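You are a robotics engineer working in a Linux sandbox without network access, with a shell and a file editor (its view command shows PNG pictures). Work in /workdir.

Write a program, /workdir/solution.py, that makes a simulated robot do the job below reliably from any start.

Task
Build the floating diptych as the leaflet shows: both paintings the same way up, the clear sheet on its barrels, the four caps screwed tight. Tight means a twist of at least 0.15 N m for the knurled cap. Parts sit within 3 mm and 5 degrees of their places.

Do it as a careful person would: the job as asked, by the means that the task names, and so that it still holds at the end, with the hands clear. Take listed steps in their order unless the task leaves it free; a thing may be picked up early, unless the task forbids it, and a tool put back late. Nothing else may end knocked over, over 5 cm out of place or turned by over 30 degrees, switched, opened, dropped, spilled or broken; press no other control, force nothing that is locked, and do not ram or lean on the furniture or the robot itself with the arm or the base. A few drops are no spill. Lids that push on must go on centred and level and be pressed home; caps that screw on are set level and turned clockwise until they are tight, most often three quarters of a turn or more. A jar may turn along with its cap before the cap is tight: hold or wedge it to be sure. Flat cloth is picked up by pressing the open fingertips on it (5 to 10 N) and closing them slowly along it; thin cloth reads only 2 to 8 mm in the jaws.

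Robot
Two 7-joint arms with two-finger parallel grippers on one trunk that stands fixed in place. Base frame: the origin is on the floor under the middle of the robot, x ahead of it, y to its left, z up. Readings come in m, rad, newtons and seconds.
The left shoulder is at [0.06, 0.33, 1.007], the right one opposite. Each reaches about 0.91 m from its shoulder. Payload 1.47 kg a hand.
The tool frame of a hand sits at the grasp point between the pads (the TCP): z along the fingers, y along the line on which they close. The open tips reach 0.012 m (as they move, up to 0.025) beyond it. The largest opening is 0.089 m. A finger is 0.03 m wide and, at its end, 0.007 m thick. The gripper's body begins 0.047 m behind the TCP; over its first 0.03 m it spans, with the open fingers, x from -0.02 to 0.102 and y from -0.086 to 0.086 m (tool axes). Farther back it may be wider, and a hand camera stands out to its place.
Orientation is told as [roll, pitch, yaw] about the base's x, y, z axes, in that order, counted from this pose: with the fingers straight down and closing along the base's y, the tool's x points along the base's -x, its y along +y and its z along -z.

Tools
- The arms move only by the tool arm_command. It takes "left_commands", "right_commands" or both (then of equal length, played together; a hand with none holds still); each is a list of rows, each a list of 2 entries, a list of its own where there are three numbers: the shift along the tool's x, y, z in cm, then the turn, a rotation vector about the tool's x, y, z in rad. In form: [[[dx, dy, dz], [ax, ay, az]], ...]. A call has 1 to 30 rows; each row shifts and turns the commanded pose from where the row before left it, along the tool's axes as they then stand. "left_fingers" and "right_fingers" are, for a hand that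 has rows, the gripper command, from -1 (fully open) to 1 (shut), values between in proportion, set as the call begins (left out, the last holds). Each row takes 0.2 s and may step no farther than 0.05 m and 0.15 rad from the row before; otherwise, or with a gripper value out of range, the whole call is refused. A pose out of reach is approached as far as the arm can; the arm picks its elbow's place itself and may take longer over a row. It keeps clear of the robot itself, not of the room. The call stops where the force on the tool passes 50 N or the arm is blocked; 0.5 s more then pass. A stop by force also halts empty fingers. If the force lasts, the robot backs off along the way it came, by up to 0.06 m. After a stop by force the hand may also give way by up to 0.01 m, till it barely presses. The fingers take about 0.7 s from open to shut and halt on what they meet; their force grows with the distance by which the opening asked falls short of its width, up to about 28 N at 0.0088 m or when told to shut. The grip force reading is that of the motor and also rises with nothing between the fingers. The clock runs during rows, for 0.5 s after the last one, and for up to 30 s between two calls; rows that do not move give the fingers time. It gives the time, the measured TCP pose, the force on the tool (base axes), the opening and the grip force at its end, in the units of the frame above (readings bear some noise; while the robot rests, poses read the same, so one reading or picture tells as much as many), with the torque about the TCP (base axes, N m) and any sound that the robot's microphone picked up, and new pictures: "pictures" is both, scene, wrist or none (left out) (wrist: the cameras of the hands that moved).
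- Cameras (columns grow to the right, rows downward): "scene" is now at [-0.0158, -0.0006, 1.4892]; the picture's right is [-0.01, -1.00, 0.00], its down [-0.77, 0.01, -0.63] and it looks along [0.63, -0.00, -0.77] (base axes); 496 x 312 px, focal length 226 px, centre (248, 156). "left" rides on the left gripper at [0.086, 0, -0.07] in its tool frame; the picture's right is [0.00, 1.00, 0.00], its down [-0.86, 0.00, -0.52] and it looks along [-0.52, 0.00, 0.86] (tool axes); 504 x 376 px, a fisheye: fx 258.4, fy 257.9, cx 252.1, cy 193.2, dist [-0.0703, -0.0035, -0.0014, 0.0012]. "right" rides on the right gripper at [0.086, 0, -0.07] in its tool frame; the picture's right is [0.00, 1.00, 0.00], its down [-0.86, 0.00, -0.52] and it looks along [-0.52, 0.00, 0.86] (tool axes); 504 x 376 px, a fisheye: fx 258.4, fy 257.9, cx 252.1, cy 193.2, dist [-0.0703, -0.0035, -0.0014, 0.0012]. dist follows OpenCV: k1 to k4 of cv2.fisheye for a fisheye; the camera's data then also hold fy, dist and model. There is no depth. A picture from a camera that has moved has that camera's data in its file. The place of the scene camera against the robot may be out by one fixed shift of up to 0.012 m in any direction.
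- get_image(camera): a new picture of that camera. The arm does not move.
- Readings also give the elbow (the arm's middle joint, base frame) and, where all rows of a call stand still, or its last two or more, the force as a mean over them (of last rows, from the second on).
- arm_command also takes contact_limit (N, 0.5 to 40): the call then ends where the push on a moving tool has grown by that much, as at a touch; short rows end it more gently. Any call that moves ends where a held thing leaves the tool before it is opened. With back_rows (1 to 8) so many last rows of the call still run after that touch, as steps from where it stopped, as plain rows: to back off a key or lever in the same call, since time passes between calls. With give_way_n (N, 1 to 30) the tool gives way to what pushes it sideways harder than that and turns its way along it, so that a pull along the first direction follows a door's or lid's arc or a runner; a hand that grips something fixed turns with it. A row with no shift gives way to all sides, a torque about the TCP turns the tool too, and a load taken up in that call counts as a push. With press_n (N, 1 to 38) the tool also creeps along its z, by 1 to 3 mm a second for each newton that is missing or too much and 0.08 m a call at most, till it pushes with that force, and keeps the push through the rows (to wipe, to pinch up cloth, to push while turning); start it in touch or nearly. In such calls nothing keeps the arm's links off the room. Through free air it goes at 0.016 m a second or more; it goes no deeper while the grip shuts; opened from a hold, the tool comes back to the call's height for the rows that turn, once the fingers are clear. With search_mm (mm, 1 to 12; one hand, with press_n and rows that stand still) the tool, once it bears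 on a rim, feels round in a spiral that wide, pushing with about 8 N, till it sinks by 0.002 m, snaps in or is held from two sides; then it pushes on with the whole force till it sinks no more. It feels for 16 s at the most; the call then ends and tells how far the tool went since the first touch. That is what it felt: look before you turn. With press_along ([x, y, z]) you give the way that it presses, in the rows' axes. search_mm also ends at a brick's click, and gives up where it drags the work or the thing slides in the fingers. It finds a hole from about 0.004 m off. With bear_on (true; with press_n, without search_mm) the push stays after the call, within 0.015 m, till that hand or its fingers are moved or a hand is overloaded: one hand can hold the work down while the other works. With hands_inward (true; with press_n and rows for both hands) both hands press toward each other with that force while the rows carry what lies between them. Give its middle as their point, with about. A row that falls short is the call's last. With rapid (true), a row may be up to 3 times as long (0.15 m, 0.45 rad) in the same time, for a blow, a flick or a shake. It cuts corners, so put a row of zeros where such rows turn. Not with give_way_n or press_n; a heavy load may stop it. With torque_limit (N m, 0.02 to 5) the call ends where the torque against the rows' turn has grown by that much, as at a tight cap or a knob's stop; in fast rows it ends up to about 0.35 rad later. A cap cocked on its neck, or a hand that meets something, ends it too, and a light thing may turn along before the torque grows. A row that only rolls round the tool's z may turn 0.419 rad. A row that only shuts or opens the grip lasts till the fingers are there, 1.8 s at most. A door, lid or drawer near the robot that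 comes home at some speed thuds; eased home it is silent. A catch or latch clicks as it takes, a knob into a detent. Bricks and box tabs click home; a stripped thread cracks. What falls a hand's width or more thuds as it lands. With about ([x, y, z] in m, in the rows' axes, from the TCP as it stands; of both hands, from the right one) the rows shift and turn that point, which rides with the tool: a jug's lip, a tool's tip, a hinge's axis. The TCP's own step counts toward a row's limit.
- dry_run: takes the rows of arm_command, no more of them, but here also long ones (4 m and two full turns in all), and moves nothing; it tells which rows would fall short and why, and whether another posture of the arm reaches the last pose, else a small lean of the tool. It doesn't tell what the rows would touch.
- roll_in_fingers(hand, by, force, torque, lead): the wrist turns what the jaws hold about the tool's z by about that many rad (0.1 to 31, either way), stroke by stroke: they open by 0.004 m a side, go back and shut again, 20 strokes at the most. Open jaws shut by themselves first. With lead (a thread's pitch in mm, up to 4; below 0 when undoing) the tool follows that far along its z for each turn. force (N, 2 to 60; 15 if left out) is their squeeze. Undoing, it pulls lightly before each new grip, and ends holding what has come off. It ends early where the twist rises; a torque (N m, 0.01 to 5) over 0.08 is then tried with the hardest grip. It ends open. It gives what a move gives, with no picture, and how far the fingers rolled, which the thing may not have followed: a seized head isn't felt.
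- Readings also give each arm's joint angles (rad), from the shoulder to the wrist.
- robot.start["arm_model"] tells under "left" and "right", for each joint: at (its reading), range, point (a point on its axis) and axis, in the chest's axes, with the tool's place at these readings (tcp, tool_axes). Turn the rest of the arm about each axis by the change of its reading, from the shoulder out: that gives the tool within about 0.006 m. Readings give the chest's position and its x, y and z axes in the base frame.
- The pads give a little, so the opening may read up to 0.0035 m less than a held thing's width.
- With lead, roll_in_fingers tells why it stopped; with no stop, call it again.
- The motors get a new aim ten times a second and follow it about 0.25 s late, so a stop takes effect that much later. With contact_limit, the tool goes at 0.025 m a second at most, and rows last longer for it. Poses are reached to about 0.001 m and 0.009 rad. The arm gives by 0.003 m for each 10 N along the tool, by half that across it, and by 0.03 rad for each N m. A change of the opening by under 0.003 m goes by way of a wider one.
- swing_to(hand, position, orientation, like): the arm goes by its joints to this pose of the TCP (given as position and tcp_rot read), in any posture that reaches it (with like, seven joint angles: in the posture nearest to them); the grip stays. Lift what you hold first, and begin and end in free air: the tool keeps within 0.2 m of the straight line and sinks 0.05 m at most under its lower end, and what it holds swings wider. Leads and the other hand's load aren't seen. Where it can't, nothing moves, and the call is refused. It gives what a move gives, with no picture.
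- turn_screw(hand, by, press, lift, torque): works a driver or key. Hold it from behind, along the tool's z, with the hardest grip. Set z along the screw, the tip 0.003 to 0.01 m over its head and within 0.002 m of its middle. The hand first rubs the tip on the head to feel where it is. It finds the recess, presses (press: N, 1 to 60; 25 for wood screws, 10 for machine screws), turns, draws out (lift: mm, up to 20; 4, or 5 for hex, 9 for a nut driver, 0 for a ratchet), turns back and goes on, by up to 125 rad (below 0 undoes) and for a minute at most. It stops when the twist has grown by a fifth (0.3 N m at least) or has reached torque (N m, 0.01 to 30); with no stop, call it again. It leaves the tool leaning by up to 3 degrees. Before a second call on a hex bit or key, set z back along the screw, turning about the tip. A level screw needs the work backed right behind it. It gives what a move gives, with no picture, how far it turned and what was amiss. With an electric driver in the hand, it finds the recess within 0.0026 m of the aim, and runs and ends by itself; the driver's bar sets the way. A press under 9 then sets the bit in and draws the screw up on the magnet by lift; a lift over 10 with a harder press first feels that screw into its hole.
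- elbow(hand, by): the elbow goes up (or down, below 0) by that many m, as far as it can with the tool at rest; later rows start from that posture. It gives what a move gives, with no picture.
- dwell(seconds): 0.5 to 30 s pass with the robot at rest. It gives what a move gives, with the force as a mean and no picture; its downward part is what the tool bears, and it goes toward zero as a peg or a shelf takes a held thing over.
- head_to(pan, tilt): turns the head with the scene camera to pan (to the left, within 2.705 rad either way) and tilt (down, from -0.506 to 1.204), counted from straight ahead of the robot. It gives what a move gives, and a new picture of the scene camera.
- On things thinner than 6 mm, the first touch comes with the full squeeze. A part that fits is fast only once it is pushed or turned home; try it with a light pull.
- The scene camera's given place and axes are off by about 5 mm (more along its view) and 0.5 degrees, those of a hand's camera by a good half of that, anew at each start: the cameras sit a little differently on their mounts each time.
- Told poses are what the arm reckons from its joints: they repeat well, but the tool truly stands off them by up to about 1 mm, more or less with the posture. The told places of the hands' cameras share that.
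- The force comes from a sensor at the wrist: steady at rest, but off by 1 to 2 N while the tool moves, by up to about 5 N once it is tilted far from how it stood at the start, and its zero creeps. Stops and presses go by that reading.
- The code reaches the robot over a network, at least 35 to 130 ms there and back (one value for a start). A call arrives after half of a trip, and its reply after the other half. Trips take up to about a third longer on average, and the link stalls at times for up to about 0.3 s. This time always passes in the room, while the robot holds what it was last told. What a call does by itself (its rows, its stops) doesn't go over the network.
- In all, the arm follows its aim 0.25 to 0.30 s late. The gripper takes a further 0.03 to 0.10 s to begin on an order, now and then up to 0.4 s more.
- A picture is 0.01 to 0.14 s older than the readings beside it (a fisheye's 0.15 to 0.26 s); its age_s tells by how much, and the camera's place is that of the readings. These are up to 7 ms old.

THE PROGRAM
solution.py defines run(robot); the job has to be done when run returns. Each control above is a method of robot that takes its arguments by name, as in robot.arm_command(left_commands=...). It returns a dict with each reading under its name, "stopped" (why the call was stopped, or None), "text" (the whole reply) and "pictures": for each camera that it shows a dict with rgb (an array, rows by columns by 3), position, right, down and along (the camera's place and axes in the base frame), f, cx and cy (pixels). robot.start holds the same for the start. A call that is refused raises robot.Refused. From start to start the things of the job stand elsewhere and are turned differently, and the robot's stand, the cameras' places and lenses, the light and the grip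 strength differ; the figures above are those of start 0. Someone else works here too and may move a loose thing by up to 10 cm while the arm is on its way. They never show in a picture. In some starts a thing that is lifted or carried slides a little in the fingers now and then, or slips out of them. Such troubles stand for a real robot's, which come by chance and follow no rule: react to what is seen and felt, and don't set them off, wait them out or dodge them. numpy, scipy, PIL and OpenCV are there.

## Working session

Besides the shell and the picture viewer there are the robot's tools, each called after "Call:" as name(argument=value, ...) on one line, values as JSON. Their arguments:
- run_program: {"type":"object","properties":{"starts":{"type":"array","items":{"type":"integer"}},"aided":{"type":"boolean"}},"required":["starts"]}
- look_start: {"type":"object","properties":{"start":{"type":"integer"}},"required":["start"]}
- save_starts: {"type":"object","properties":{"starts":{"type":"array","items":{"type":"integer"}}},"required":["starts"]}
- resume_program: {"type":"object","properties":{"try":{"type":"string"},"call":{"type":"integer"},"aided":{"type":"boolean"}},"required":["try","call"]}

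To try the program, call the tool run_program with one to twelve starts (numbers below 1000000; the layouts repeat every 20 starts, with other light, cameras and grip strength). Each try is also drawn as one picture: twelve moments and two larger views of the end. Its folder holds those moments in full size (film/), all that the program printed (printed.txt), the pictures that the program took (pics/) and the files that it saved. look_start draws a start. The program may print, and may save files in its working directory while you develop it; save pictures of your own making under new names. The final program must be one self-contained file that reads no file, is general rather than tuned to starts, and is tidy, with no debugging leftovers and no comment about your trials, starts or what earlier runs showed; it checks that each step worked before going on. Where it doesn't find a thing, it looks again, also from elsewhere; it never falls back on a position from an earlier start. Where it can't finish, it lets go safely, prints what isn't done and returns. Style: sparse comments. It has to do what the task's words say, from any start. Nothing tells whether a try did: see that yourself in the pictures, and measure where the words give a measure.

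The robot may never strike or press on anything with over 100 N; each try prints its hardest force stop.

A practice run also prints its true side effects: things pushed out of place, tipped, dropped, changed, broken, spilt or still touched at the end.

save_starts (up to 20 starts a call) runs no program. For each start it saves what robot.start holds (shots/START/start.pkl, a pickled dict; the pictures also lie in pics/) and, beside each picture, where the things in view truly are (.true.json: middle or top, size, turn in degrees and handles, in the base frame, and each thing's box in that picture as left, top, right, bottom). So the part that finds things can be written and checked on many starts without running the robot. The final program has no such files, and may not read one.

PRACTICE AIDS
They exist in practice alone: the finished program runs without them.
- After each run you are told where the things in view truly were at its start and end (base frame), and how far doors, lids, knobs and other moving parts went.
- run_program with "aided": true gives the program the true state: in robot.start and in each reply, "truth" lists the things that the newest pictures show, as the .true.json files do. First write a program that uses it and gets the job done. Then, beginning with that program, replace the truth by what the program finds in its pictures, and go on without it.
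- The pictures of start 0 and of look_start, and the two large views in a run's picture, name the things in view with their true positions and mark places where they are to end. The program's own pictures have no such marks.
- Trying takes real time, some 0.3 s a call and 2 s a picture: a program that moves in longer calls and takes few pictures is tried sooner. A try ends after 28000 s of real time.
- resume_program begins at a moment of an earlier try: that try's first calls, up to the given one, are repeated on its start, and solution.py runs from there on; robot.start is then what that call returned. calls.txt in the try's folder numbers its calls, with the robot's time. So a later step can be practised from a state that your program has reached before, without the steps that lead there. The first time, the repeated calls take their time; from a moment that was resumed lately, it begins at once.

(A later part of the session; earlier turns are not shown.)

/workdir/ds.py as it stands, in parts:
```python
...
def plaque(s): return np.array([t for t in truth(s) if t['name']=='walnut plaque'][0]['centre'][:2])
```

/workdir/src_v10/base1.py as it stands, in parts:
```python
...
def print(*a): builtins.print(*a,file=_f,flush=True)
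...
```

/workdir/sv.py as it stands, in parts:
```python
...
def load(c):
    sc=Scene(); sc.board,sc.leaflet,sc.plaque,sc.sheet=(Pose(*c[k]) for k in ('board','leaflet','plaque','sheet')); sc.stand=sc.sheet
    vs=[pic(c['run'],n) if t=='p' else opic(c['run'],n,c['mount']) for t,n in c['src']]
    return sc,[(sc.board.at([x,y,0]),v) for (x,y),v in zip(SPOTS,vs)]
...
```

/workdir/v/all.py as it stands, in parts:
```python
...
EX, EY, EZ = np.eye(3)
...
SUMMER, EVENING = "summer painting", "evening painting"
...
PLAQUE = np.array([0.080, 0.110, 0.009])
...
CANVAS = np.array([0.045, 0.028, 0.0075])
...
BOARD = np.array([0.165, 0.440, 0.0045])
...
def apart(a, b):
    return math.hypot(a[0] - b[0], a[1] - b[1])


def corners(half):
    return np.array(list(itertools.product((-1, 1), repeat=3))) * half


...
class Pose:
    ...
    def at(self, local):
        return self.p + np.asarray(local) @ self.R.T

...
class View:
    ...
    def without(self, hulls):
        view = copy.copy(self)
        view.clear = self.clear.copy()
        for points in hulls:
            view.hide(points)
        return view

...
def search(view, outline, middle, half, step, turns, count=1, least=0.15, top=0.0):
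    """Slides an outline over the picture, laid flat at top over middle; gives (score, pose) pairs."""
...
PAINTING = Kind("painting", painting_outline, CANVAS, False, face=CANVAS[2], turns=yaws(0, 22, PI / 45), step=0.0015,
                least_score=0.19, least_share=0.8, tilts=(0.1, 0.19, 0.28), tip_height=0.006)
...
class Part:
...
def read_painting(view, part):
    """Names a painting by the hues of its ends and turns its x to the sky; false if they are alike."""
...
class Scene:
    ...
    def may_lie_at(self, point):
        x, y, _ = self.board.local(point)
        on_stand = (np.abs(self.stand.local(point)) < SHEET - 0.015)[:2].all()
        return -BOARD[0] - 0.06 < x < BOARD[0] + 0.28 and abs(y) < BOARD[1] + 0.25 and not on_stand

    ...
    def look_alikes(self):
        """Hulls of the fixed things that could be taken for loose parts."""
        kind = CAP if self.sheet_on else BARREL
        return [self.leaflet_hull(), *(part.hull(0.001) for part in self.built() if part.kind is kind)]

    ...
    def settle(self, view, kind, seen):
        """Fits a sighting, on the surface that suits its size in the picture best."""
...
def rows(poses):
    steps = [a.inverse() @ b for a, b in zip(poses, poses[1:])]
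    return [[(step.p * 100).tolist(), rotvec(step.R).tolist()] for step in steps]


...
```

```bash
cd /workdir && cat src/30_shapes.py
```

```text
# ---------------------------------------------------------------- the things' outlines

def plaque_skyline(eye):
    """The bevelled edges that face away from the camera; the origin is the middle of the top face."""
    return [line(n * (d - BEVEL) if d - eye @ n > eye[2] else n * d - EZ * BEVEL, t, length - 0.003, n, WARM, 0.005)
            for n, d, t, length in sides(PLAQUE) if eye @ n < d]


def plaque_outline(eye):
    return plaque_skyline(eye) + [line(n * d - (n + EZ) * BEVEL / 2, t, length - 0.003, n, LIGHT + WARM, 0.008)
                                  for n, d, t, length in sides(PLAQUE) if eye @ n >= d]


def empty_plaque_outline(eye):
    return plaque_outline(eye) + [line(EY * y + n * d, t, length - 0.004, n, LIGHT, 0.008)
                                  for y in POCKET_Y.values() for n, d, t, length in sides(POCKET)]


def board_outline(eye):
    return [line(n * d, t, length - 0.01, n, -WARM, 0.012) for n, d, t, length in sides(BOARD)]


def leaflet_outline(eye, share=1.0):
    """The leaflet's origin is the middle of its foot; it leans back along x."""
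    up = np.array([math.sin(LEAFLET_LEAN), 0, math.cos(LEAFLET_LEAN)])
    half = share * LEAFLET_HEIGHT / up[2] / 2
    return [line(0.001 * EZ, EY, LEAFLET_HALF_WIDTH, -up, LIGHT, 0.012),
            *(line(s * LEAFLET_HALF_WIDTH * EY + half * up, up, half, s * EY, LIGHT, 0.008) for s in (-1, 1))]


def sheet_outline(eye):
    """The foot of each side that faces the camera, else its top edge."""
    half = SHEET + SHEET_RIM
    return [line(n * d + EZ * half[2] * np.sign(d - eye @ n), t, length - 0.003, n, GREEN, 0.005)
            for n, d, t, length in sides(half)]


def stud_outline(eye):
    return turned_outline(eye, [(STUD_R, -STUD_HEIGHT / 2), (STUD_R, STUD_HEIGHT / 2)], LIGHT, 36)


def painting_outline(eye):
    """Both edges of the white border, but not the outer one above a side that faces the camera."""
    return [line(EZ * CANVAS[2] + n * (d - inset), t, length - 0.004, way * n, LIGHT, 0.004)
            for n, d, t, length in sides(CANVAS) for inset, way in ((0, 1), (BORDER, -1))
            if inset or eye @ n < d + 0.03 * eye[2]]


def barrel_rim(_):
    return [ring(EZ * BARREL_H / 2, BARREL_R, LIGHT, 24)]


def barrel_outline(eye):
    return barrel_rim(eye) + [ring(EZ * BARREL_H / 2, BARREL_BORE, LIGHT, 16, dark_inside=True)]


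def on_side(samples):
    """Swaps x and z in an outline."""
    return np.concatenate([samples[:, :3, ::-1], samples[:, 3:]], 1)


def lying_barrel_outline(eye):
    """The bright side of a barrel whose axis lies along x, and its bore if that faces the camera."""
    half, tint = BARREL_H / 2, LIGHT + WARM
    shares = np.array([-1, *np.linspace(-0.5, 0.5, 7), 1])
    angle = math.atan2(eye[2], eye[1]) + math.acos(BARREL_R / norm(eye[1:])) * shares
    out = np.stack([0 * angle, np.cos(angle), np.sin(angle)], 1)
    parts = [line(0.85 * BARREL_R * n, EX, half - 0.002, n, tint, 0.003) for n in out[[0, -1]]]
    parts += [edge(BARREL_R * out[1:-1] + s * half * EX, np.cross(EX, out[1:-1]), s * EX, tint) for s in (-1, 1)]
    if abs(eye[0]) - half > 0.4 * norm(eye):
        parts.append(on_side(ring(EZ * half * np.sign(eye[0]), BARREL_BORE, LIGHT, 6, dark_inside=True)))
    return parts


def tumbled_barrel_outline(eye):
    """A barrel at any slant, on a ground that may be lighter or darker."""
    half, facing = BARREL_H / 2, unit(eye)[2]
    parts = turned_outline(eye, [(BARREL_R, -half), (BARREL_R, half)], ANY_CHANGE, 32)
    if abs(facing) > 0.35:
        face = EZ * half * np.sign(facing)
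        rim = ring(face, BARREL_R, ANY_CHANGE, 16)
        parts += [ring(face, BARREL_BORE, LIGHT, 12, dark_inside=True), rim[rim[:, 2] @ unit(eye) > 0.2]]
    return parts


def cap_outline(eye):
    half = CAP_H / 2
    profile = [(CAP_R - 0.001, -half), (CAP_R, 0.001 - half), (CAP_R, half - 0.001), (CAP_R - 0.001, half)]
    return turned_outline(eye, profile, GOLD, 40)


def wheel_outline(eye):
    """A cap on its side, with its closed face toward x."""
    return [on_side(samples) for samples in cap_outline(eye[::-1])]


@dataclass(frozen=True, eq=False)
class Kind:
    """A kind of loose part: its shape, how it is searched for and how it is gripped."""
    name: str
    outline: Callable
    half: np.ndarray
    round: bool
    face: float
    turns: list
    step: float
    least_score: float
    least_share: float
    tilts: tuple = ()
    tip_height: float = 0.003

    @property
    def width(self):
        return 2 * self.half[1]

    def extent(self, axes, direction):
        """How far the part reaches from its centre in this direction."""
        d = np.abs(direction @ axes)
        return float(np.hypot(*d[:2]) * self.half[0] + d[2] * self.half[2] if self.round else d @ self.half)


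PAINTING = Kind("painting", painting_outline, CANVAS, False, face=CANVAS[2], turns=yaws(0, 22, PI / 45), step=0.0015,
                least_score=0.19, least_share=0.8, tilts=(0.1, 0.19, 0.28), tip_height=0.006)
BARREL = Kind("barrel", barrel_outline, np.array([BARREL_R, BARREL_R, BARREL_H / 2]), True, face=BARREL_H / 2,
              turns=[np.eye(3)], step=0.0012, least_score=0.45, least_share=0.75)
LYING = Kind("barrel", lying_barrel_outline, np.array([BARREL_H / 2, BARREL_R, BARREL_R]), False, face=0.0,
             turns=yaws(0, 6, PI / 13), step=0.0015, least_score=0.5, least_share=0.6)
CAP = Kind("cap", cap_outline, np.array([CAP_R, CAP_R, CAP_H / 2]), True, face=0.0, turns=[np.eye(3)], step=0.0015,
           least_score=0.6, least_share=0.5, tilts=(0.58,))
WHEEL = Kind("cap", wheel_outline, np.array([CAP_H / 2, CAP_R, CAP_R]), False, face=0.0, turns=LYING.turns, step=0.0015,
             least_score=0.5, least_share=0.5)
FLIPPED = replace(CAP)
UPENDED = {LYING: BARREL, FLIPPED: WHEEL, WHEEL: CAP}

SLANTS = [rot(EZ * k * 2 * PI / count) @ rot(EY * tilt)
          for tilt, count in ((0.0, 1), (0.4, 8), (0.8, 12), (1.2, 16), (PI / 2, 17)) for k in range(count)]
TUMBLED_BARREL = replace(BARREL, outline=tumbled_barrel_outline, face=0.0, turns=SLANTS, step=0.001)
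TUMBLED_CAP = replace(CAP, turns=SLANTS, least_score=0.55, least_share=0.7)
TUMBLED = (TUMBLED_BARREL, TUMBLED_CAP)


@dataclass(eq=False)
class Part:
    kind: Kind
    pose: Pose
    name: str
    score: float = 1.0

    def leans(self):
        return self.kind in TUMBLED or self.kind.round and self.pose.tilt > 0.07

    def is_ready(self):
        """Whether the part can go to its seat as it lies."""
        return not self.leans() and self.kind not in UPENDED

    def rank(self):
        return self.score + 0.35 * (self.kind is PAINTING) + 0.15 * (self.kind is CAP) - 0.1 * (self.kind is WHEEL)

    def solid(self):
        return solid(self.pose, self.kind.half, self.kind.round)

    def hull(self, margin=0.0):
        return self.pose.at(corners(self.kind.half + margin))


def has_its_colour(view, kind, pose):
    """Parts on their sides have like outlines, but only the caps are of brass."""
    colours, _ = view.sample(view.project(pose.p + np.r_[corners(0.003), corners(0.006)])[None])
    red, _, blue = np.log(colours[0].T + 3)
    return kind not in (LYING, WHEEL) or (np.percentile(red - blue, 80) > 0.35) == (kind is WHEEL)


def face_shades(view, face):
    """The brightness in the middle of a cap's face and around that."""
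    circles = np.stack([ring(0 * EZ, r, LIGHT, 12)[:, 0] for r in (0.0005, 0.0015, 0.003, 0.005, 0.007, 0.0085)])
    shades = np.log(view.sample(view.project(face.at(circles)))[0] @ LIGHT + 10)
    return shades[:3], shades[3:]


def read_cap(view, merit, kind, found):
    """Tells a cap's closed face, which is plain, from its threaded one, and amends a reading by that."""
    if kind is CAP:
        middle, around = face_shades(view, found.pose @ Pose.flat(EZ * CAP_H / 2))
        if middle.min() < np.percentile(around, 25) - 0.3 and found.pose.tilt < 0.07:
            return merit, FLIPPED, found
        return merit + 0.15 * (np.std([middle, around]) < 0.1), CAP, found
    side = unit(found.pose.local(view.eye.p))[0]
    if kind is WHEEL and abs(side) > 0.3:
        middle, around = face_shades(view, found.pose @ Pose(np.sign(side) * EX * CAP_H / 2, rot(EY * PI / 2)))
        if (np.abs(middle - np.median(around)).max() > 0.2) == (side > 0):
            found.pose = found.pose @ Pose.flat([0, 0, 0], PI)
    return merit, kind, found


def read_painting(view, part):
    """Names a painting by the hues of its ends and turns its x to the sky; false if they are alike."""
    patch = np.array([[x, y, CANVAS[2]] for x in (0.028, 0.033, 0.038) for y in np.linspace(-0.02, 0.02, 7)])
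    hues = []
    for end in (1, -1):
        colours, _ = view.sample(view.project(part.pose.at(patch * [end, 1, 1]))[None])
        red, green, blue = np.log(np.median(colours[0], 0) + 3)
        hues.append(np.array([red - green, blue - green]))
    match = {SUMMER: (hues[0] - hues[1]) @ [0.0, 1.0], EVENING: (hues[0] - hues[1]) @ [0.95, -0.3]}
    part.name = max(match, key=lambda name: abs(match[name]))
    if match[part.name] < 0:
        part.pose = part.pose @ Pose.flat([0, 0, 0], PI)
    log("read", part.name, {k: round(float(v), 2) for k, v in match.items()})
    return abs(match[part.name]) > 0.25
```

```bash
cd /workdir && sed -n 1,330p src/60_job.py
```

```text
# ---------------------------------------------------------------- the job

@dataclass
class Grip:
    """A way to take a part; tool is the tool's pose in the part's frame.

    An askew grip takes it across its corners, and serves only to move it into the open.
    """
    cost: float
    tool: Pose
    pitch: float
    width: float
    opening: float
    upends: bool
    askew: bool


@dataclass
class Plan:
    cost: float
    arm: Arm
    grip: Grip
    tool: Pose
    direct: bool

    def bars(self, tool, grip):
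        """Whether another grip would meet what the fingers met on this one."""
        alike = apart(tool.p, self.tool.p) < 0.02 and abs(tool.R[:, 1] @ self.tool.R[:, 1]) > 0.96
        return alike and grip.opening > self.grip.opening - 0.004


@dataclass
class Hold:
    """A part in a hand; offset is the part's pose in the tool's frame."""
    arm: Arm
    part: Part
    grip: Grip
    offset: Pose

    @property
    def pose(self):
        return self.arm.pose @ self.offset

    @property
    def axes(self):
        """Along the pads, across them and up."""
        across = self.arm.pose.R[:, 1]
        along = unit(np.cross(across, EZ))
        return np.stack([along, across, np.cross(along, across)], 1)

    def is_empty(self):
        return self.arm.width < self.grip.width - 0.0026

    def is_firm(self):
        return not self.is_empty() and (self.grip.askew or self.arm.width < self.grip.width + 0.0026)

    def set_pose(self, pose):
        self.offset = self.arm.pose.inverse() @ pose
        self.arm.load = self.offset.at(corners(self.part.kind.half))

    def tool_for(self, pose):
        return pose @ self.offset.inverse()


def crowding(gap, wanted=0.012):
    return 60 * max(0.0, wanted - gap) + (4 - 300 * gap) * (gap < 0.003)


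@functools.lru_cache(maxsize=None)
def grips(kind, leans):
    """The ways to take a part, cheapest first.

    To upend a part, the camera's side is lowered and the fingers keep off the end that becomes its foot.
    """
    on_its_side, found = kind in (LYING, WHEEL), []
    square = 6 if on_its_side else 1 if kind.round and not leans else 12
    for sector, pitch, lift, shift in itertools.product(
            range(0, 24, 12 if kind is PAINTING else 1), (0.0, 0.15, -0.15, 0.3, -0.3, 0.45, 0.6, 0.75),
            (0.0, 0.003, 0.006, 0.009), (0.0, 0.008, -0.008, 0.011, -0.011)):
        axes, askew = tool_axes(sector * PI / 12, pitch), sector % square > 0
        upends = kind in UPENDED and pitch <= 0 and not shift and not askew and (kind.round or sector % 12 == 0)
        if upends:
            along = kind.half[0] - 0.0165 - 0.006 * pitch
            cost = 3 * abs(pitch + 0.15) + 2 * (kind is WHEEL and sector > 0)
        else:
            along = np.clip(-0.025 * pitch, -0.007, 0.007) + shift
            cost = 2.5 * pitch ** 2 + 10000 * shift ** 2 + 3 * (kind in UPENDED) + 1.5 * askew
        height = kind.tip_height + lift - kind.half[2] + 0.015 * abs(math.sin(pitch)) + along * math.sin(pitch)
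        if height < (-0.001 if on_its_side else kind.half[2] - 0.004) and (upends or abs(along) < 0.0115):
            span = 2 * kind.extent(np.eye(3), axes[:, 1])
            width = 2 * kind.half[:2].min() if askew else span
            tool = Pose(EZ * height - axes @ [along, 0, fingertip(span)], axes)
            found += [Grip(cost + 120 * lift + extra, tool, pitch, width, span + slack, upends, askew)
                      for slack, extra in ((0.017, 0.0), (0.008, 1.0))]
    return sorted(found, key=lambda grip: grip.cost)


class Job:
    def __init__(self, robot):
        self.robot = robot
        self.scene = Scene()
        self.arms = self.left, self.right = Arm(robot, "left", self.scene), Arm(robot, "right", self.scene)
        self.hold = None
        self.lost = None
        self.blocked = []
        self.sheet_grip = None
        self.surveys = 0
        self.random = np.random.default_rng(0)

    def attempt(self, what, tries, step, *arguments):
        for _ in range(tries):
            try:
                log("==", what)
                return step(*arguments)
            except (Mishap, self.robot.Refused) as mishap:
                log("MISHAP", what, mishap)
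                print(f"Trouble with {what}: {mishap}.")
                self.free_hands()
        raise Stuck(f"{what} failed {tries} times")

    def use(self, arm):
        """Takes the other hand out of the way, and sets this arm's elbow right if it has wandered."""
        (self.left if arm is self.right else self.right).go_home()
        if abs(arm.swivel) > 0.7 and not self.hold:
            arm.go_home()
        return arm

    def free_hands(self):
        """Sets down what a hand still holds, and lifts the hands."""
        if self.sheet_grip:
            self.return_sheet()
        hold = self.hold
        if hold and not hold.is_empty():
            try:
                self.put_aside()
            except (Mishap, self.robot.Refused):
                hold.arm.move(hold.arm.pose.moved(-EZ * 0.09), contact_limit=4)
        if self.hold:
            hold.part.pose = hold.pose
            self.hold, self.lost = None, (hold.arm, hold.part)
            hold.arm.let_go(hold.grip.opening)
        for arm in self.arms:
            arm.load = np.zeros((0, 3))
            if self.scene.board is not None and norm(arm.raised(arm.pose).p - arm.pose.p) > 0.002:
                arm.move(arm.raised(arm.pose))

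    # -------- getting bearings

    def overview(self):
        """Finds the large things roughly with the head camera."""
        scene = self.scene
        for pan, tilt in ((0.0, 0.9), (0.25, 0.8), (-0.25, 1.0), (0.0, 0.7)):
            view = View(self.robot.head_to(pan=pan, tilt=tilt)["pictures"]["scene"])
            middle = np.array([0.55, 0.0, TABLE_GUESS + 2 * (BOARD[2] + PLAQUE[2])])
            plaque = search(view, empty_plaque_outline, middle, (0.3, 0.45), 0.004, yaws(0, 6, 0.08), least=0.5)
            if not plaque:
                continue
            scene.plaque = fit([view], empty_plaque_outline, plaque[0][1], level_spread(0.01, 1e-5, 0.1), (3, 2)).pose
            base = scene.plaque.p - EZ * 2 * PLAQUE[2]
            board = search(view, board_outline, base, 0.15, 0.005, yaws(0, 10, 0.02), least=0.3)
            leaflet = search(view, functools.partial(leaflet_outline, share=0.3), base + [0.22, 0, -2 * BOARD[2]],
                             (0.17, 0.3), 0.005, yaws(0, 9, 0.05), least=0.45)
            sheets = search(view.without([scene.plaque.at(corners(PLAQUE + 0.01))]), sheet_outline, base + EZ * 0.047,
                            (0.15, 0.45), 0.004, yaws(0, 5, 0.08), count=3, least=0.08)
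            log("overview", plaque[0][0], [s for s, _ in board], [s for s, _ in leaflet], [(round(s, 2), p.p) for s, p in sheets])
            if board and leaflet and sheets:
                scene.board = board[0][1]
                spread = level_spread(0.01, 1e-5, 0.05)
                scene.leaflet = fit([view], leaflet_outline, leaflet[0][1], spread, (4, 3, 2)).pose
                return [scene.plaque.inverse() @ pose for _, pose in sheets]
        raise Stuck("the plaque, the board, the leaflet or the sheet is not to be seen")

    def view_of(self, arm, target, facing, height, pitch=0.0, opening=FULL_OPENING):
        """A picture with the target in its middle and the fingertips about height over it."""
        axes = tool_axes(facing, pitch)
        pose = arm.leaning(Pose(target + axes @ [0.5 * height - 0.02, 0, -height], axes), target)
        for _ in range(15):
            if self.scene.from_leaflet(arm.points(pose, opening or arm.width)).min() > 0.03:
                break
            pose = pose.moved(-self.scene.leaflet.R[:, 0] * 0.015)
        self.use(arm).travel(pose, opening)
        return arm.look()

    def sight_plaque(self, view):
        """Finds the empty plaque with a hand camera; a small shift is the head camera's error, and common to all."""
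        scene = self.scene
        turns = yaws(scene.plaque.yaw, 10, 0.04)
        found = search(view, empty_plaque_outline, scene.plaque.p, 0.13, 0.002, turns, least=0.3)
        if not found:
            self.overview()
            raise Mishap("the plaque is not where it was seen")
        shift = found[0][1].p - scene.plaque.p
        scene.plaque = found[0][1]
        if norm(shift) < 0.035:
            scene.board, scene.leaflet = scene.board.moved(shift), scene.leaflet.moved(shift)

    def calibrate(self, arm):
        """Feels the plaque's height, then fits its pose and the camera's mount to pictures from several sides."""
        scene, views = self.scene, []
        outward = heading(scene.plaque.p - arm.shoulder)
        for twist, height, aside in ((0, 0.2, 0), (-1.9, 0.11, 0), (0, 0.075, -0.05), (1.9, 0.11, 0), (0, 0.075, 0.05)):
            views.append(self.view_of(arm, scene.plaque.at(EY * aside * arm.sign), outward - arm.sign * twist, height))
            if len(views) == 1:
                self.sight_plaque(views[0])
        rough = fit(views, plaque_skyline, scene.plaque, level_spread(0.01, 0.02, 0.05), (12, 8, 4, 2),
                    mount=arm.mount, blur=1e-3)
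        if not rough.good(0.6, 200):
            raise Mishap("the pictures of the plaque disagree")
        spot = Pose(rough.pose.at([0, arm.sign * STUDS[0][1], fingertip(0.016) - 0.016]), tool_axes(rough.pose.yaw))
        arm.travel(spot, 0.016)
        above = arm.lower(spot, 0.032, force=3) - 0.016
        arm.move(arm.raised(arm.pose))
        if abs(above) > 0.013:
            raise Mishap("the plaque was not felt where it was seen")
        found = fit(views, plaque_skyline, rough.pose.moved(EZ * above), [0.01, 0.01, 1e-4, 0.001, 0.001, 0.05],
                    (10, 4, 2, 2), mount=rough.mount, blur=1e-3)
        if not found.good(0.7, 200):
            raise Mishap("the plaque's felt height doesn't agree with its pictures")
        log("calibrate", arm.side, rough.pose.p, found.pose.p, rotvec(found.pose.R) * 1000, round(found.share, 2), found.mount * 1000)
        rise = EZ * (found.pose.p[2] - scene.plaque.p[2])
        scene.board, scene.leaflet = scene.board.moved(rise), scene.leaflet.moved(rise)
        arm.mount, scene.plaque = found.mount, found.pose.levelled()

    def find_sheet(self, guesses):
        scene = self.scene
        for guess in guesses:
            arm = self.left if scene.plaque.local(guess.p)[1] > -0.1 else self.right
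            for _ in range(2):
                view = self.view_of(arm, guess.p, guess.yaw, 0.115)
                if apart(guess.p, scene.plaque.p) > 0.2:
                    view = view.without([scene.plaque.at(corners(PLAQUE + 0.003) - EZ * PLAQUE[2])])
                for _, pose in search(view, sheet_outline, guess.p, 0.13, 0.002, yaws(guess.yaw, 10, 0.04), least=0.25):
                    found = fit([view], sheet_outline, pose, level_spread(0.005, 0.003, 0.05), (5, 3, 2))
                    log("sheet", found.pose.p, round(found.pose.yaw, 3), round(found.share, 2), found.count)
                    if found.good(0.65, 50) and apart(pose.p, guess.p) < 0.03:
                        scene.sheet, scene.stand = found.pose, scene.stand or found.pose
                        return
                    guess = pose
        raise Mishap("the clear sheet is not to be seen")

    def survey(self):
        """Looks over the table for loose parts; later rounds look from other sides and farther."""
        scene, later = self.scene, self.surveys > 0
        self.surveys += 1
        spots = [(self.right, -0.06, 0.03), (self.right, -0.08, -0.19), (self.right, -0.07, -0.43),
                 (self.right, 0.14, -0.45), (self.right, 0.12, -0.27)]
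        if self.surveys % 3 == 0:
            spots += [(self.left, 0.04, 0.13), (self.left, -0.08, 0.33)]
        views = []
        for arm, x, y in spots:
            spot = scene.board.at([x, y, 0]) + later * self.random.normal(0, 0.025, 3) * [1, 1, 0]
            facing = scene.board.yaw + arm.sign * (PI / 2 if self.surveys % 2 else 0.5)
            views.append((spot, self.view_of(arm, spot, facing, 0.22, -0.25)))
        if not later:
            pictures = [view for _, view in views]
            board = fit(pictures, board_outline, scene.board, level_spread(0.02, 1e-5, 0.03), (16, 8, 4, 2))
            leaflet = fit(pictures, leaflet_outline, scene.leaflet, level_spread(0.01, 1e-5, 0.04), (12, 6, 3, 2))
            log("board", board.pose.p, round(board.pose.yaw, 3), round(board.share, 2), "leaflet", leaflet.pose.p, round(leaflet.pose.yaw, 3), round(leaflet.share, 2), leaflet.pose.p - scene.leaflet.p)
            scene.board = board.pose if board.good(0.4) else scene.board
            scene.leaflet = leaflet.pose if leaflet.good(0.4) else scene.leaflet
        scene.sightings = []
        for spot, view in views:
            scene.spot(view, spot, 0.22)
        if later:
            scene.spot(views[0][1], scene.plaque.p, PLAQUE[:2], on_plaque=True)
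        log("survey", [(p.name[0] + kind_name(p.kind), p.pose.p, round(p.score, 2)) for p in scene.loose], len(scene.sightings))

    def get_bearings(self):
        for arm in self.arms:
            arm.swing_home()
        sheets = self.overview()
        self.attempt("calibrating the left camera", 4, self.calibrate, self.left)
        self.attempt("finding the sheet", 2, self.find_sheet, [self.scene.plaque @ pose for pose in sheets])
        self.attempt("calibrating the right camera", 4, self.calibrate, self.right)

    def refind_plaque(self, arm):
        scene = self.scene
        for twist, height in ((0.0, 0.16), (-1.2, 0.2), (1.2, 0.24)):
            view = self.view_of(arm, scene.plaque.p, heading(scene.plaque.p - arm.shoulder) + twist * arm.sign, height,
                                opening=None if self.hold else FULL_OPENING)
            if scene.track_plaque(view, arm.load_hulls(), anywhere=True) is not None:
                return
        raise Mishap("the plaque is not to be seen")

    # -------- picking up

    def seat_tool(self, hold, seat):
        """The best tool pose that puts the held part on its seat, with its cost."""
        arm, kind, options = hold.arm, hold.part.kind, []
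        for yaw in np.arange(24) * PI / 12 if kind.round else [0.0]:
            tool = hold.tool_for(self.scene.plaque @ seat @ Pose.flat([0, 0, 0], yaw))
            if arm.reaches(tool) and arm.reaches(tool.moved(EZ * HOVER)):
                options.append((0.15 * arm.posture(tool)[1] ** 2, tool))
        least, best = math.inf, None
        for cost, tool in sorted(options, key=lambda option: option[0]):
            if cost < least:
                gap = self.scene.room(tool.at(hand_points(round(hold.grip.width + 0.008, 3))), but=hold.part)
                cost += 100 * max(0.0, 0.003 - gap) + 10 * (gap < -0.003)
            if cost < least:
                least, best = cost, tool
        return least, best

    def plan_pick(self, part, seat, near=None):
        """The cheapest grip that is clear of everything, if there is one; near is a tool pose to keep close to."""
        scene, best, least, seat_costs = self.scene, None, 12.0, {}
        frame = Pose.flat(part.pose.p, heading(part.pose.R[:, 2])) if part.leans() else part.pose
        for grip, arm in itertools.product(grips(part.kind, part.leans()), (self.right, self.left)):
            if grip.cost >= least:
                break
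            tool = frame @ grip.tool
            cost = grip.cost + 0.8 * (arm is self.left)
            cost += 0.3 * tool.angle_to(near) if near else self.random.uniform(0, 0.05)
            if cost >= least or apart(tool.p, arm.shoulder) > 0.9:
                continue
            cost += 0.03 * arm.posture(tool)[1] ** 2 + 6 * sum(old.bars(tool, grip) for old in self.blocked)
            if cost >= least or not (arm.reaches(tool) and arm.reaches(tool.moved(EZ * CRUISE))):
                continue
            points = arm.points(tool, grip.opening, grip.width)
            if scene.headroom(points) < 0.002:
                continue
            leaflet = scene.from_leaflet(np.r_[points, points + EZ * CRUISE]).min()
            cost += crowding(scene.room(points, but=part)) + crowding(leaflet, 0.03) + 10 * (leaflet < 0)
            direct = part.is_ready()
            if direct and cost < least:
                offset = tool.inverse() @ part.pose
                key = (arm, *np.round(np.r_[offset.p, offset.R[:, 2 if part.kind.round else 0]], 3))
                if key not in seat_costs:
                    seat_costs[key] = self.seat_tool(Hold(arm, part, grip, offset), seat)[0]
```

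```bash
cd /workdir && sed -n 330,620p src/60_job.py
```

```text
                    seat_costs[key] = self.seat_tool(Hold(arm, part, grip, offset), seat)[0]
                direct = seat_costs[key] < 3
                cost += min(seat_costs[key], 3)
            if cost < least:
                best, least = Plan(cost, arm, grip, tool, direct), cost
        return best

    def look_for(self, arm, part):
        """Looks around the place where a part was last known, from other sides if it doesn't show."""
        scene, self.lost = self.scene, None
        scene.forget(part)
        spot = np.r_[part.pose.p[:2], scene.height(part.pose.p)]
        known = list(scene.sightings)
        for twist in (0.0, -1.5, 1.5):
            view = self.view_of(arm, spot, heading(spot - arm.shoulder) + twist * arm.sign, 0.12)
            scene.track_plaque(view)
            if part.kind is PAINTING:
                found = scene.tumbled_painting(view, part, 0.09)
                seen = Part(PAINTING, found.pose, part.name)
                if found.good(PAINTING.least_share, 50) and read_painting(view, seen) and seen.name == part.name:
                    return scene.note(seen)
            for on_plaque in (False, True):
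                scene.spot(view, spot, 0.15, on_plaque)
            likely = [new for new in scene.loose if new.name == part.name and new.score > 0.1]
            if any(all(apart(new.pose.p, old.pose.p) > 0.015 for old in known) for new in likely):
                return

    def slide_clear(self, part):
        """Slides a part that no grip gets at toward the open, with the shut fingertips resting on it."""
        scene, kind = self.scene, part.kind
        body = part.pose.at(np.array(list(itertools.product(np.linspace(-1, 1, 5), repeat=3))) * kind.half)

        def openness(way):
            room = sum(min(0.03, scene.room(body + share * way, but=part)) for share in (0.3, 0.6, 1))
            return room - 0.1 * apart(part.pose.p + way, scene.board.at([0, -0.2, 0]))

        way = max((turn @ EX * 0.04 for turn in yaws(0, 8, PI / 8)), key=openness)
        top = part.pose.p + EZ * min(kind.extent(part.pose.R, EZ), kind.half[2] / math.cos(part.pose.tilt))
        arm = min(self.arms, key=lambda arm: apart(arm.shoulder, top))
        tools = [arm.leaning(arm.posed(top + EZ * fingertip(0), 0 * EZ, twist), top)
                 for twist in (0.0, 0.8, -0.8, 1.6, -1.6)]
        tool = max(tools, key=lambda tool: min(0.01, scene.room(arm.points(tool, 0.0), but=part)))
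        self.use(arm).travel(tool.moved(EZ * 0.04), 0.0)
        self.lost = arm, part
        short = arm.lower(tool.moved(-EZ * 0.008), 0.04, force=3)
        log("slide", part.name, top, way, short)
        if 0.002 < short < 0.028:
            arm.move(arm.pose.moved(way), shift=0.003, press_n=3, press_along=(-EZ @ arm.pose.R).tolist())
        arm.let_go(0.0)

    def choose(self, name, seat):
        """The part to take next, and how; looks for more if there is none that a hand can get at."""
        scene, surveys = self.scene, self.surveys
        for _ in range(8):
            if self.lost:
                self.look_for(*self.lost)
            parts = [part for part in scene.loose if part.name == name]
            options = [(part, plan) for part, plan in ((part, self.plan_pick(part, seat)) for part in parts) if plan]
            if options:
                return min(options, key=lambda option: option[1].cost - scene.appeal(option[0]))
            parts = [part for part in parts if part.score > 0.1 or self.surveys > surveys]
            rough = [part for part in parts if part.score < 1]
            if rough:
                place = rough[0].pose.p
                arm = min(self.arms, key=lambda arm: apart(arm.shoulder, place))
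                scene.examine(self.view_of(arm, place, heading(place - arm.shoulder), 0.08), rough[0])
            elif parts:
                self.slide_clear(parts[0])
            else:
                self.survey()
        raise Mishap(f"no {name} is to be seen that a hand can get at")

    def approach(self, name, seat):
        """Goes over a part and looks at it until the grip planned on it holds still."""
        scene = self.scene
        part, plan = self.choose(name, seat)
        for _ in range(8):
            log("plan", part.name, kind_name(part.kind), part.pose.p, plan.arm.side, round(plan.cost, 2), plan.direct, "lean/twist", plan.arm.posture(plan.tool), round(plan.grip.opening, 3))
            before, arm = plan, self.use(plan.arm)
            arm.travel(arm.raised(plan.tool, plan.grip.width), plan.grip.opening)
            view = arm.look()
            measured = part.kind is PAINTING and part.score == 1
            seen = scene.examine(view, part) and part.name == name
            scene.spot(view, part.pose.p, 0.08 if seen else 0.13)
            if measured and part not in scene.sightings:
                self.lost = arm, part
            plan = self.plan_pick(part, seat, plan.tool) if seen else None
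            if not plan:
                part, plan = self.choose(name, seat)
            elif plan.arm is arm and plan.grip.opening == before.grip.opening \
                    and apart(plan.tool.p, before.tool.p) < 0.015 and plan.tool.angle_to(before.tool) < 0.3:
                return part, plan
        raise Mishap(f"the {name} can't be made out")

    def pick(self, part, plan):
        arm, grip = plan.arm, plan.grip
        self.lost = arm, part
        if arm.lower(plan.tool, 0.026, force=5) > 0.003:
            self.scene.refute(part)
            self.blocked.append(plan)
            raise Mishap("the fingers met something on the way down")
        arm.set_fingers(grip.width - LIGHT_SQUEEZE)
        hold = Hold(arm, part, grip, plan.tool.inverse() @ part.pose)
        if not hold.is_firm():
            arm.let_go(grip.opening)
            self.scene.refute(part)
            raise Mishap(f"the fingers missed the {part.name}")
        hold.set_pose(hold.pose.moved(EZ * (plan.tool.p[2] - arm.pose.p[2])))
        hold.offset.p[1] = 0.0
        self.hold, self.lost = hold, None
        if part.is_ready():
            self.measure_grip(arm.look())
        if arm.move(arm.raised(arm.pose), shift=0.015) or not hold.is_firm():
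            raise Mishap(f"the {part.name} slipped out")

    def measure_grip(self, view):
        """Sees where between the fingers the part stands, before it is lifted."""
        hold, kind = self.hold, self.hold.part.kind
        starts = [hold.pose.moved(hold.axes[:, 0] * shift) for shift in (0.0, -0.004, 0.004, -0.008, 0.008)]
        spreads = [[0.002, 0.0004, 1e-5, 1e-5, 1e-5, 1e-5]]
        if kind is PAINTING:
            spreads = [[0.002, 0.0004, 1e-5, 0.003, 0.003, 0.01], [0.002, 0.0004, 0.002, 0.02, 0.04, 0.01]]
        for spread in spreads:
            fits = [fit([view], kind.outline, start, spread, (4, 3, 2), hold.axes) for start in starts]
            found = max(fits, key=Fit.support)
            log("grip rest", (found.pose.p - hold.pose.p) @ hold.axes * 1000, round(found.share, 2), found.count, hold.arm.width)
            if found.good(0.88):
                break
        if not found.good(0.75 if kind is PAINTING else 0.42, 9):
            raise Mishap(f"the {hold.part.name} can't be made out in the fingers")
        hold.set_pose(found.pose)

    def measure_slide(self, view):
        """Sees by how much the part has slid down or turned in the fingers; a cap's height is felt later."""
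        hold, kind = self.hold, self.hold.part.kind
        if not hold.is_firm():
            raise Mishap(f"the {hold.part.name} is no longer held as it was")
        if kind is CAP:
            return 0.0
        before = hold.pose
        kept = fit([view], kind.outline, before, [0.0004, 0.0003, 0.0002, 0.002, 0.002, 0.005], (3, 2), hold.axes)
        spread = [0.002, 0.0004, 0.002, 0.005, 0.1, 0.01]
        slid = max((fit([view], kind.outline, before.moved(-EZ * drop), spread, (5, 3, 2, 2), hold.axes)
                    for drop in (0.002, 0.005, 0.008)), key=Fit.support)
        log("grip air", (kept.pose.p - before.p) @ hold.axes * 1000, round(kept.share, 2), kept.count, "|", (slid.pose.p - before.p) @ hold.axes * 1000, rotvec(slid.pose.R @ before.R.T) @ hold.axes, round(slid.share, 2), slid.count)
        if slid.good(0.55, 9) and slid.share > kept.share + 0.2:
            log("SLID")
            hold.set_pose(slid.pose)
        return max(norm(hold.pose.p - before.p), 0.03 * hold.pose.angle_to(before))

    def free_spot(self):
        """The tool pose that sets the held part down in the clear, where it is easy to take again."""
        scene, hold = self.scene, self.hold
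        arm, part, kind, upend = hold.arm, hold.part, hold.part.kind, hold.grip.upends
        pitch = min(hold.grip.pitch + 1.4, 1.2) if upend else hold.grip.pitch
        twists = np.array([-1.6, -1.2, -2.0]) * arm.sign if upend else (0.0, 1.0, -1.0, 1.7, -1.7)
        options = []
        for x, y, twist in itertools.product(np.arange(-0.12, 0.3, 0.03), np.arange(-0.56, 0.15, 0.035), twists):
            spot = scene.board.at([x, y, 0])
            floors = {scene.height(spot + nudge) for nudge in corners(kind.half.max() + 0.02)}
            if len(floors) > 1 or max(floors) > scene.board.p[2] + 0.001:
                continue
            outward = heading(spot - arm.shoulder)
            pose = Pose(spot, tool_axes(outward + twist, pitch) @ hold.offset.R)
            pose = pose.levelled() if kind is PAINTING else pose
            pose.p[2] = max(floors) + kind.extent(pose.R, EZ)
            askew = max(0.0, abs(wrap(pose.yaw - outward)) - 1.8) * (kind is PAINTING)
            cramped = max(0.0, (0.44 if upend else 0.38) - apart(spot, arm.shoulder)) + 0.3 * max(0.0, -0.06 - x)
            cost = 3 * apart(spot, scene.plaque.p) + 0.1 * abs(twist - twists[0]) + 2 * askew + 12 * cramped
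            options.append((cost, pose))
        best, least = None, math.inf
        for cost, pose in sorted(options, key=lambda option: option[0]):
            tool = hold.tool_for(pose)
            if cost < least and arm.reaches(tool) and arm.reaches(tool.moved(EZ * CRUISE)):
                points = arm.points(tool, hold.grip.opening)
                gap = min(scene.room(pose.at(corners(kind.half)), but=part) - 0.02, scene.room(points, but=part))
                level_ground = scene.headroom(points) > points[:, 2].min() - scene.height(pose.p) - 0.001
                if gap > 0.005 and level_ground and cost + crowding(gap, 0.025) < least:
                    best, least = tool, cost + crowding(gap, 0.025)
        if best is None:
            raise Mishap("there is no free spot on the table")
        log("aside", part.name, (best @ hold.offset).p, upend, round(least, 2), arm.posture(best))
        return best

    def put_aside(self):
        """Sets the held part down on a free spot, upended if it was taken for that."""
        hold, tool = self.hold, self.free_spot()
        arm, part = hold.arm, hold.part
        arm.travel(tool)
        for force in (3, 6):
            if arm.lower(tool.moved(-EZ * 0.008), 0.03, force) < 0.012:
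                break
        pose, yaw = hold.pose, hold.pose.yaw
        if hold.grip.upends:
            part.kind, yaw = UPENDED[part.kind], heading(-pose.R[:, 2])
        part.pose = Pose.flat([*pose.p[:2], self.scene.height(pose.p) + part.kind.half[2]], yaw)
        self.hold = None
        arm.let_go(hold.grip.opening)

    # -------- building in

    def hover(self, seat):
        """Brings the held part over its seat and measures both from there; gives the tool pose that seats it."""
        hold, scene, kind, refound = self.hold, self.scene, self.hold.part.kind, False
        for _ in range(4):
            tool = self.seat_tool(hold, seat)[1]
            if tool is None:
                raise Mishap("the seat is out of reach with this grip")
            hold.arm.travel(tool.moved(EZ * HOVER))
            view = hold.arm.look()
            slid = self.measure_slide(view)
            moved = scene.track_plaque(view, hold.arm.load_hulls())
            if moved is None and not refound:
                self.refind_plaque(hold.arm)
                refound = True
            elif max(moved or 0.0, slid) < 0.004:
                target = scene.plaque @ seat
                if kind.round:
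                    target = Pose(target.p + self.sight_stud(view, target.p), hold.pose.levelled().R)
                return hold.tool_for(target)
        raise Mishap("the seat keeps shifting")

    def sight_stud(self, view, point):
        """How far the stud stands from this point, as the stud itself or the barrel around it shows."""
        scene = self.scene
        outline, height, trust = (barrel_rim, BARREL_H, 0.9) if scene.sheet_on else (stud_outline, STUD_HEIGHT, 0.6)
        guess = Pose.flat([*point[:2], scene.plaque.p[2] + height / 2])
        view = view.without(self.hold.arm.load_hulls())
        found = fit([view], outline, guess, level_spread(0.0015, 1e-5, 1e-5), (4, 3, 2))
        log("stud", (found.pose.p - guess.p) * 1000, round(found.share, 2), found.count)
        return (found.pose.p - guess.p) * trust * found.good(0.6, 14)

    def insert(self, seat):
        """Lowers the held part into its pocket or onto its stud."""
        arm, part = self.hold.arm, self.hold.part
        tool = self.hover(seat)
        arm.set_fingers(part.kind.width - SQUEEZE)
        if part.kind is CAP:
            # Off centre, the cap tells how high it stands on the stud's tip.
            rim = arm.lower(tool.moved(tool.R[:, 1] * 0.0035 - EZ * 0.003), 0.018) - 0.003
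            through = rim - 0.0018
            log("stud tip", rim * 1000)
        else:
            rim, through = (STUD_HEIGHT, STUD_HEIGHT - 0.006) if part.kind is BARREL else (2 * POCKET[2], 0.0018)
            arm.move(tool.moved(EZ * (rim + 0.005)), shift=0.02, contact_limit=4)
        if not feel_for_hole({arm: tool}, rim, through):
            arm.move(arm.raised(arm.pose))
            self.lost = arm, Part(part.kind, self.scene.plaque @ seat, part.name)
            raise Mishap(f"the {part.name} won't go in")
        short = arm.pose.p[2] - tool.p[2]
        if part.kind is BARREL and short > 0.003:
            arm.move(arm.pose.moved(-EZ * short), shift=0.005, contact_limit=8, give_way_n=2)
        part.pose = self.scene.plaque @ seat
        self.hold = None
        arm.let_go(part.kind.width + 0.008)

    def is_seated(self, arm, kind, seat):
        """Looks from where the hand is and, in doubt, once more from another side."""
        scene = self.scene
        spread = [0.003, 0.003, 0.001, 0.05, 0.05, 0.05] if kind is PAINTING else level_spread(0.003, 1e-5, 1e-5)
        for again in (False, True):
            point = scene.plaque.at(seat.p)
            sideways = heading(point - arm.shoulder) - arm.sign * 0.9
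            view = self.view_of(arm, point, sideways, 0.08) if again else arm.look()
            if scene.track_plaque(view) is None and not again:
                self.refind_plaque(arm)
                continue
            place = scene.plaque @ seat
            found = fit([view], barrel_rim if kind is BARREL else kind.outline, place, spread, (5, 3, 2))
            log("seated?", kind.name, (found.pose.p - place.p) * 1000, rotvec(found.pose.R @ place.R.T) * 57.3, round(found.share, 2), found.count)
            if found.good(0.5, 12) and found.pose.angle_to(place) < 0.025 \
                    and apart(found.pose.p, place.p) < (0.0025 if kind is PAINTING else 0.004):
                return True
        return False

    def install(self, name, seat):
        for _ in range(6):
            part, plan = self.approach(name, seat)
            self.pick(part, plan)
            if plan.direct:
                break
            self.put_aside()
        else:
            raise Mishap(f"the {name} can't be brought into a good grip")
        self.insert(seat)
        if not self.is_seated(plan.arm, part.kind, seat):
            self.lost = plan.arm, part
            raise Mishap(f"the {name} is not on its seat")
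        self.scene.forget(part)
        self.scene.seats.append(Part(part.kind, seat, name))
```

```bash
cd /workdir && nproc && cat t60.py | head -30 && cat ed.py && cat build.py
```

```text
2
from sim import *
import json
def opic(run,name,mount=None,width=0.0889):
    d=json.load(open(f'runs/{run}/pics/{name}.json')); d['rgb']=np.array(Image.open(f'runs/{run}/pics/{name}.png').convert('RGB'))
    ref=pic('028_start127',10)
    u,_,vt=np.linalg.svd(np.array([d[k] for k in ('right','down','along')]).T)
    R=u@vt@(ref.tool.R.T@ref.told.R).T
    return View(d,mount,Pose(np.array(d['position'])-R@HAND_CAMERA,R),width)
if __name__=='__main__':
    run='027_start127'
    views=[opic(run,n+'_right') for n in ('028','030','033','035','042')]
    start=Pose.flat([0.435,0.12,0.766])
    rough=fit(views,plaque_skyline,start,level_spread(0.01,0.02,0.05),(12,8,4,2),mount=np.zeros(6),blur=1e-3)
    print(rough.pose.p,rough.share,rough.count,rough.mount*1000)
    for z in (0.7657,0.764,0.762,0.768):
        f=fit(views,plaque_skyline,Pose(np.r_[rough.pose.p[:2],z],rough.pose.R),[0.01,0.01,1e-4,0.001,0.001,0.05],(10,4,2,2),mount=rough.mount,blur=1e-3)
        print(z,f.pose.p,f.pose.yaw,f.share,f.count,f.mount*1000)
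        for n,w in (('089',.056),('091',.056),('098',.056),('106',.064),('128',.056),('140',.064),('143',.088)):
            v=opic(run,n+'_right',f.mount,w)
            if w<0.06: v=v.without([v.tool.at([0,0,0.021]+corners(CANVAS))])
            g=fit([v],plaque_outline,f.pose.levelled(),level_spread(0.0015,1e-5,0.015),(5,3,2),blur=1e-3)
            print('   ',n,(g.pose.p-f.pose.p)*1000,round(g.pose.yaw,3),round(g.share,2),g.count)
def sub(f,*pairs):
    f='/workdir/src/'+f
    s=open(f).read()
    for a,b in zip(pairs[::2],pairs[1::2]):
        assert s.count(a)==1,(f,s.count(a),a)
        s=s.replace(a,b)
    open(f,'w').write(s)
def between(f,a,b,new):
    f='/workdir/src/'+f
    s=open(f).read()
    assert s.count(a)==1,(f,s.count(a),a)
    i=s.index(a); j=s.index(b,i+1) if b else len(s)
    open(f,'w').write(s[:i]+new+s[j:])
import glob,re,sys
src=''.join(open(f).read() for f in sorted(glob.glob('/workdir/src/[1-8]0_*.py')))
if 'final' in sys.argv:
    src=''.join(l for l in src.splitlines(True) if not re.match(r'\s*log[(.]',l))
else:
    src+=open('/workdir/src/debug.py').read()
compile(src,'solution.py','exec'); open('/workdir/solution.py','w').write(src); print(len(src.splitlines()),'lines')
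```

```bash
cd /workdir && cat > t70.py <<'EOF'
# statistics of painting hits when searched at both levels and in turn groups
from sv import *
def one(c):
    sc,views=load(c); rows=[]
    T=[(n,th) for n in (SUMMER,EVENING) for th in c['truth'][n]]
    t=time.process_time()
    for vi,(spot,v) in enumerate(views):
        view=v.without(sc.look_alikes()+[sc.plaque.at(corners(PLAQUE+0.002)-EZ*PLAQUE[2])])
        for li,level in enumerate((sc.table,sc.table+BOARD[2],sc.board.p[2])):
            centre=np.r_[spot[:2],level+CANVAS[2]]
            for gi,turns in enumerate([PAINTING.turns]+[PAINTING.turns[k:k+15] for k in (0,15,30)]):
                for rank,(score,pose) in enumerate(search(view,painting_outline,centre,0.22,PAINTING.step,turns,8 if gi==0 else 4,0.15,PAINTING.face)):
                    found=sc.settle(view,PAINTING,pose)
                    part=Part(PAINTING,found.pose,'painting'); ok=read_painting(view,part)
                    true=[n for n,th in T if apart(found.pose.p,th['centre'])<0.008]
                    rows.append(dict(v=vi,l=li,g=gi,rank=rank,score=score,share=found.share,count=found.count,read=ok,name=part.name,may=sc.may_lie_at(found.pose.p),true=true[0] if true else None,p=part.pose.p,yaw=part.pose.yaw))
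    return c['run'],rows,time.process_time()-t
if __name__=='__main__':
    import multiprocessing as mp
    with mp.get_context('fork').Pool(2) as pool: res=pool.map(one,cases,1)
    pickle.dump(res,open('t70.pkl','wb')); print(np.mean([r[2] for r in res]))
EOF
time python t70.py; python - <<'EOF'
import json
print(json.load(open('/workdir/shots/1/pics/000_scene.true.json'))['things'][:12])
EOF
```

```text
Still running in the background as job /tmp/bash_jobs.1000/8fa1f4290940 (pid 11971).
```

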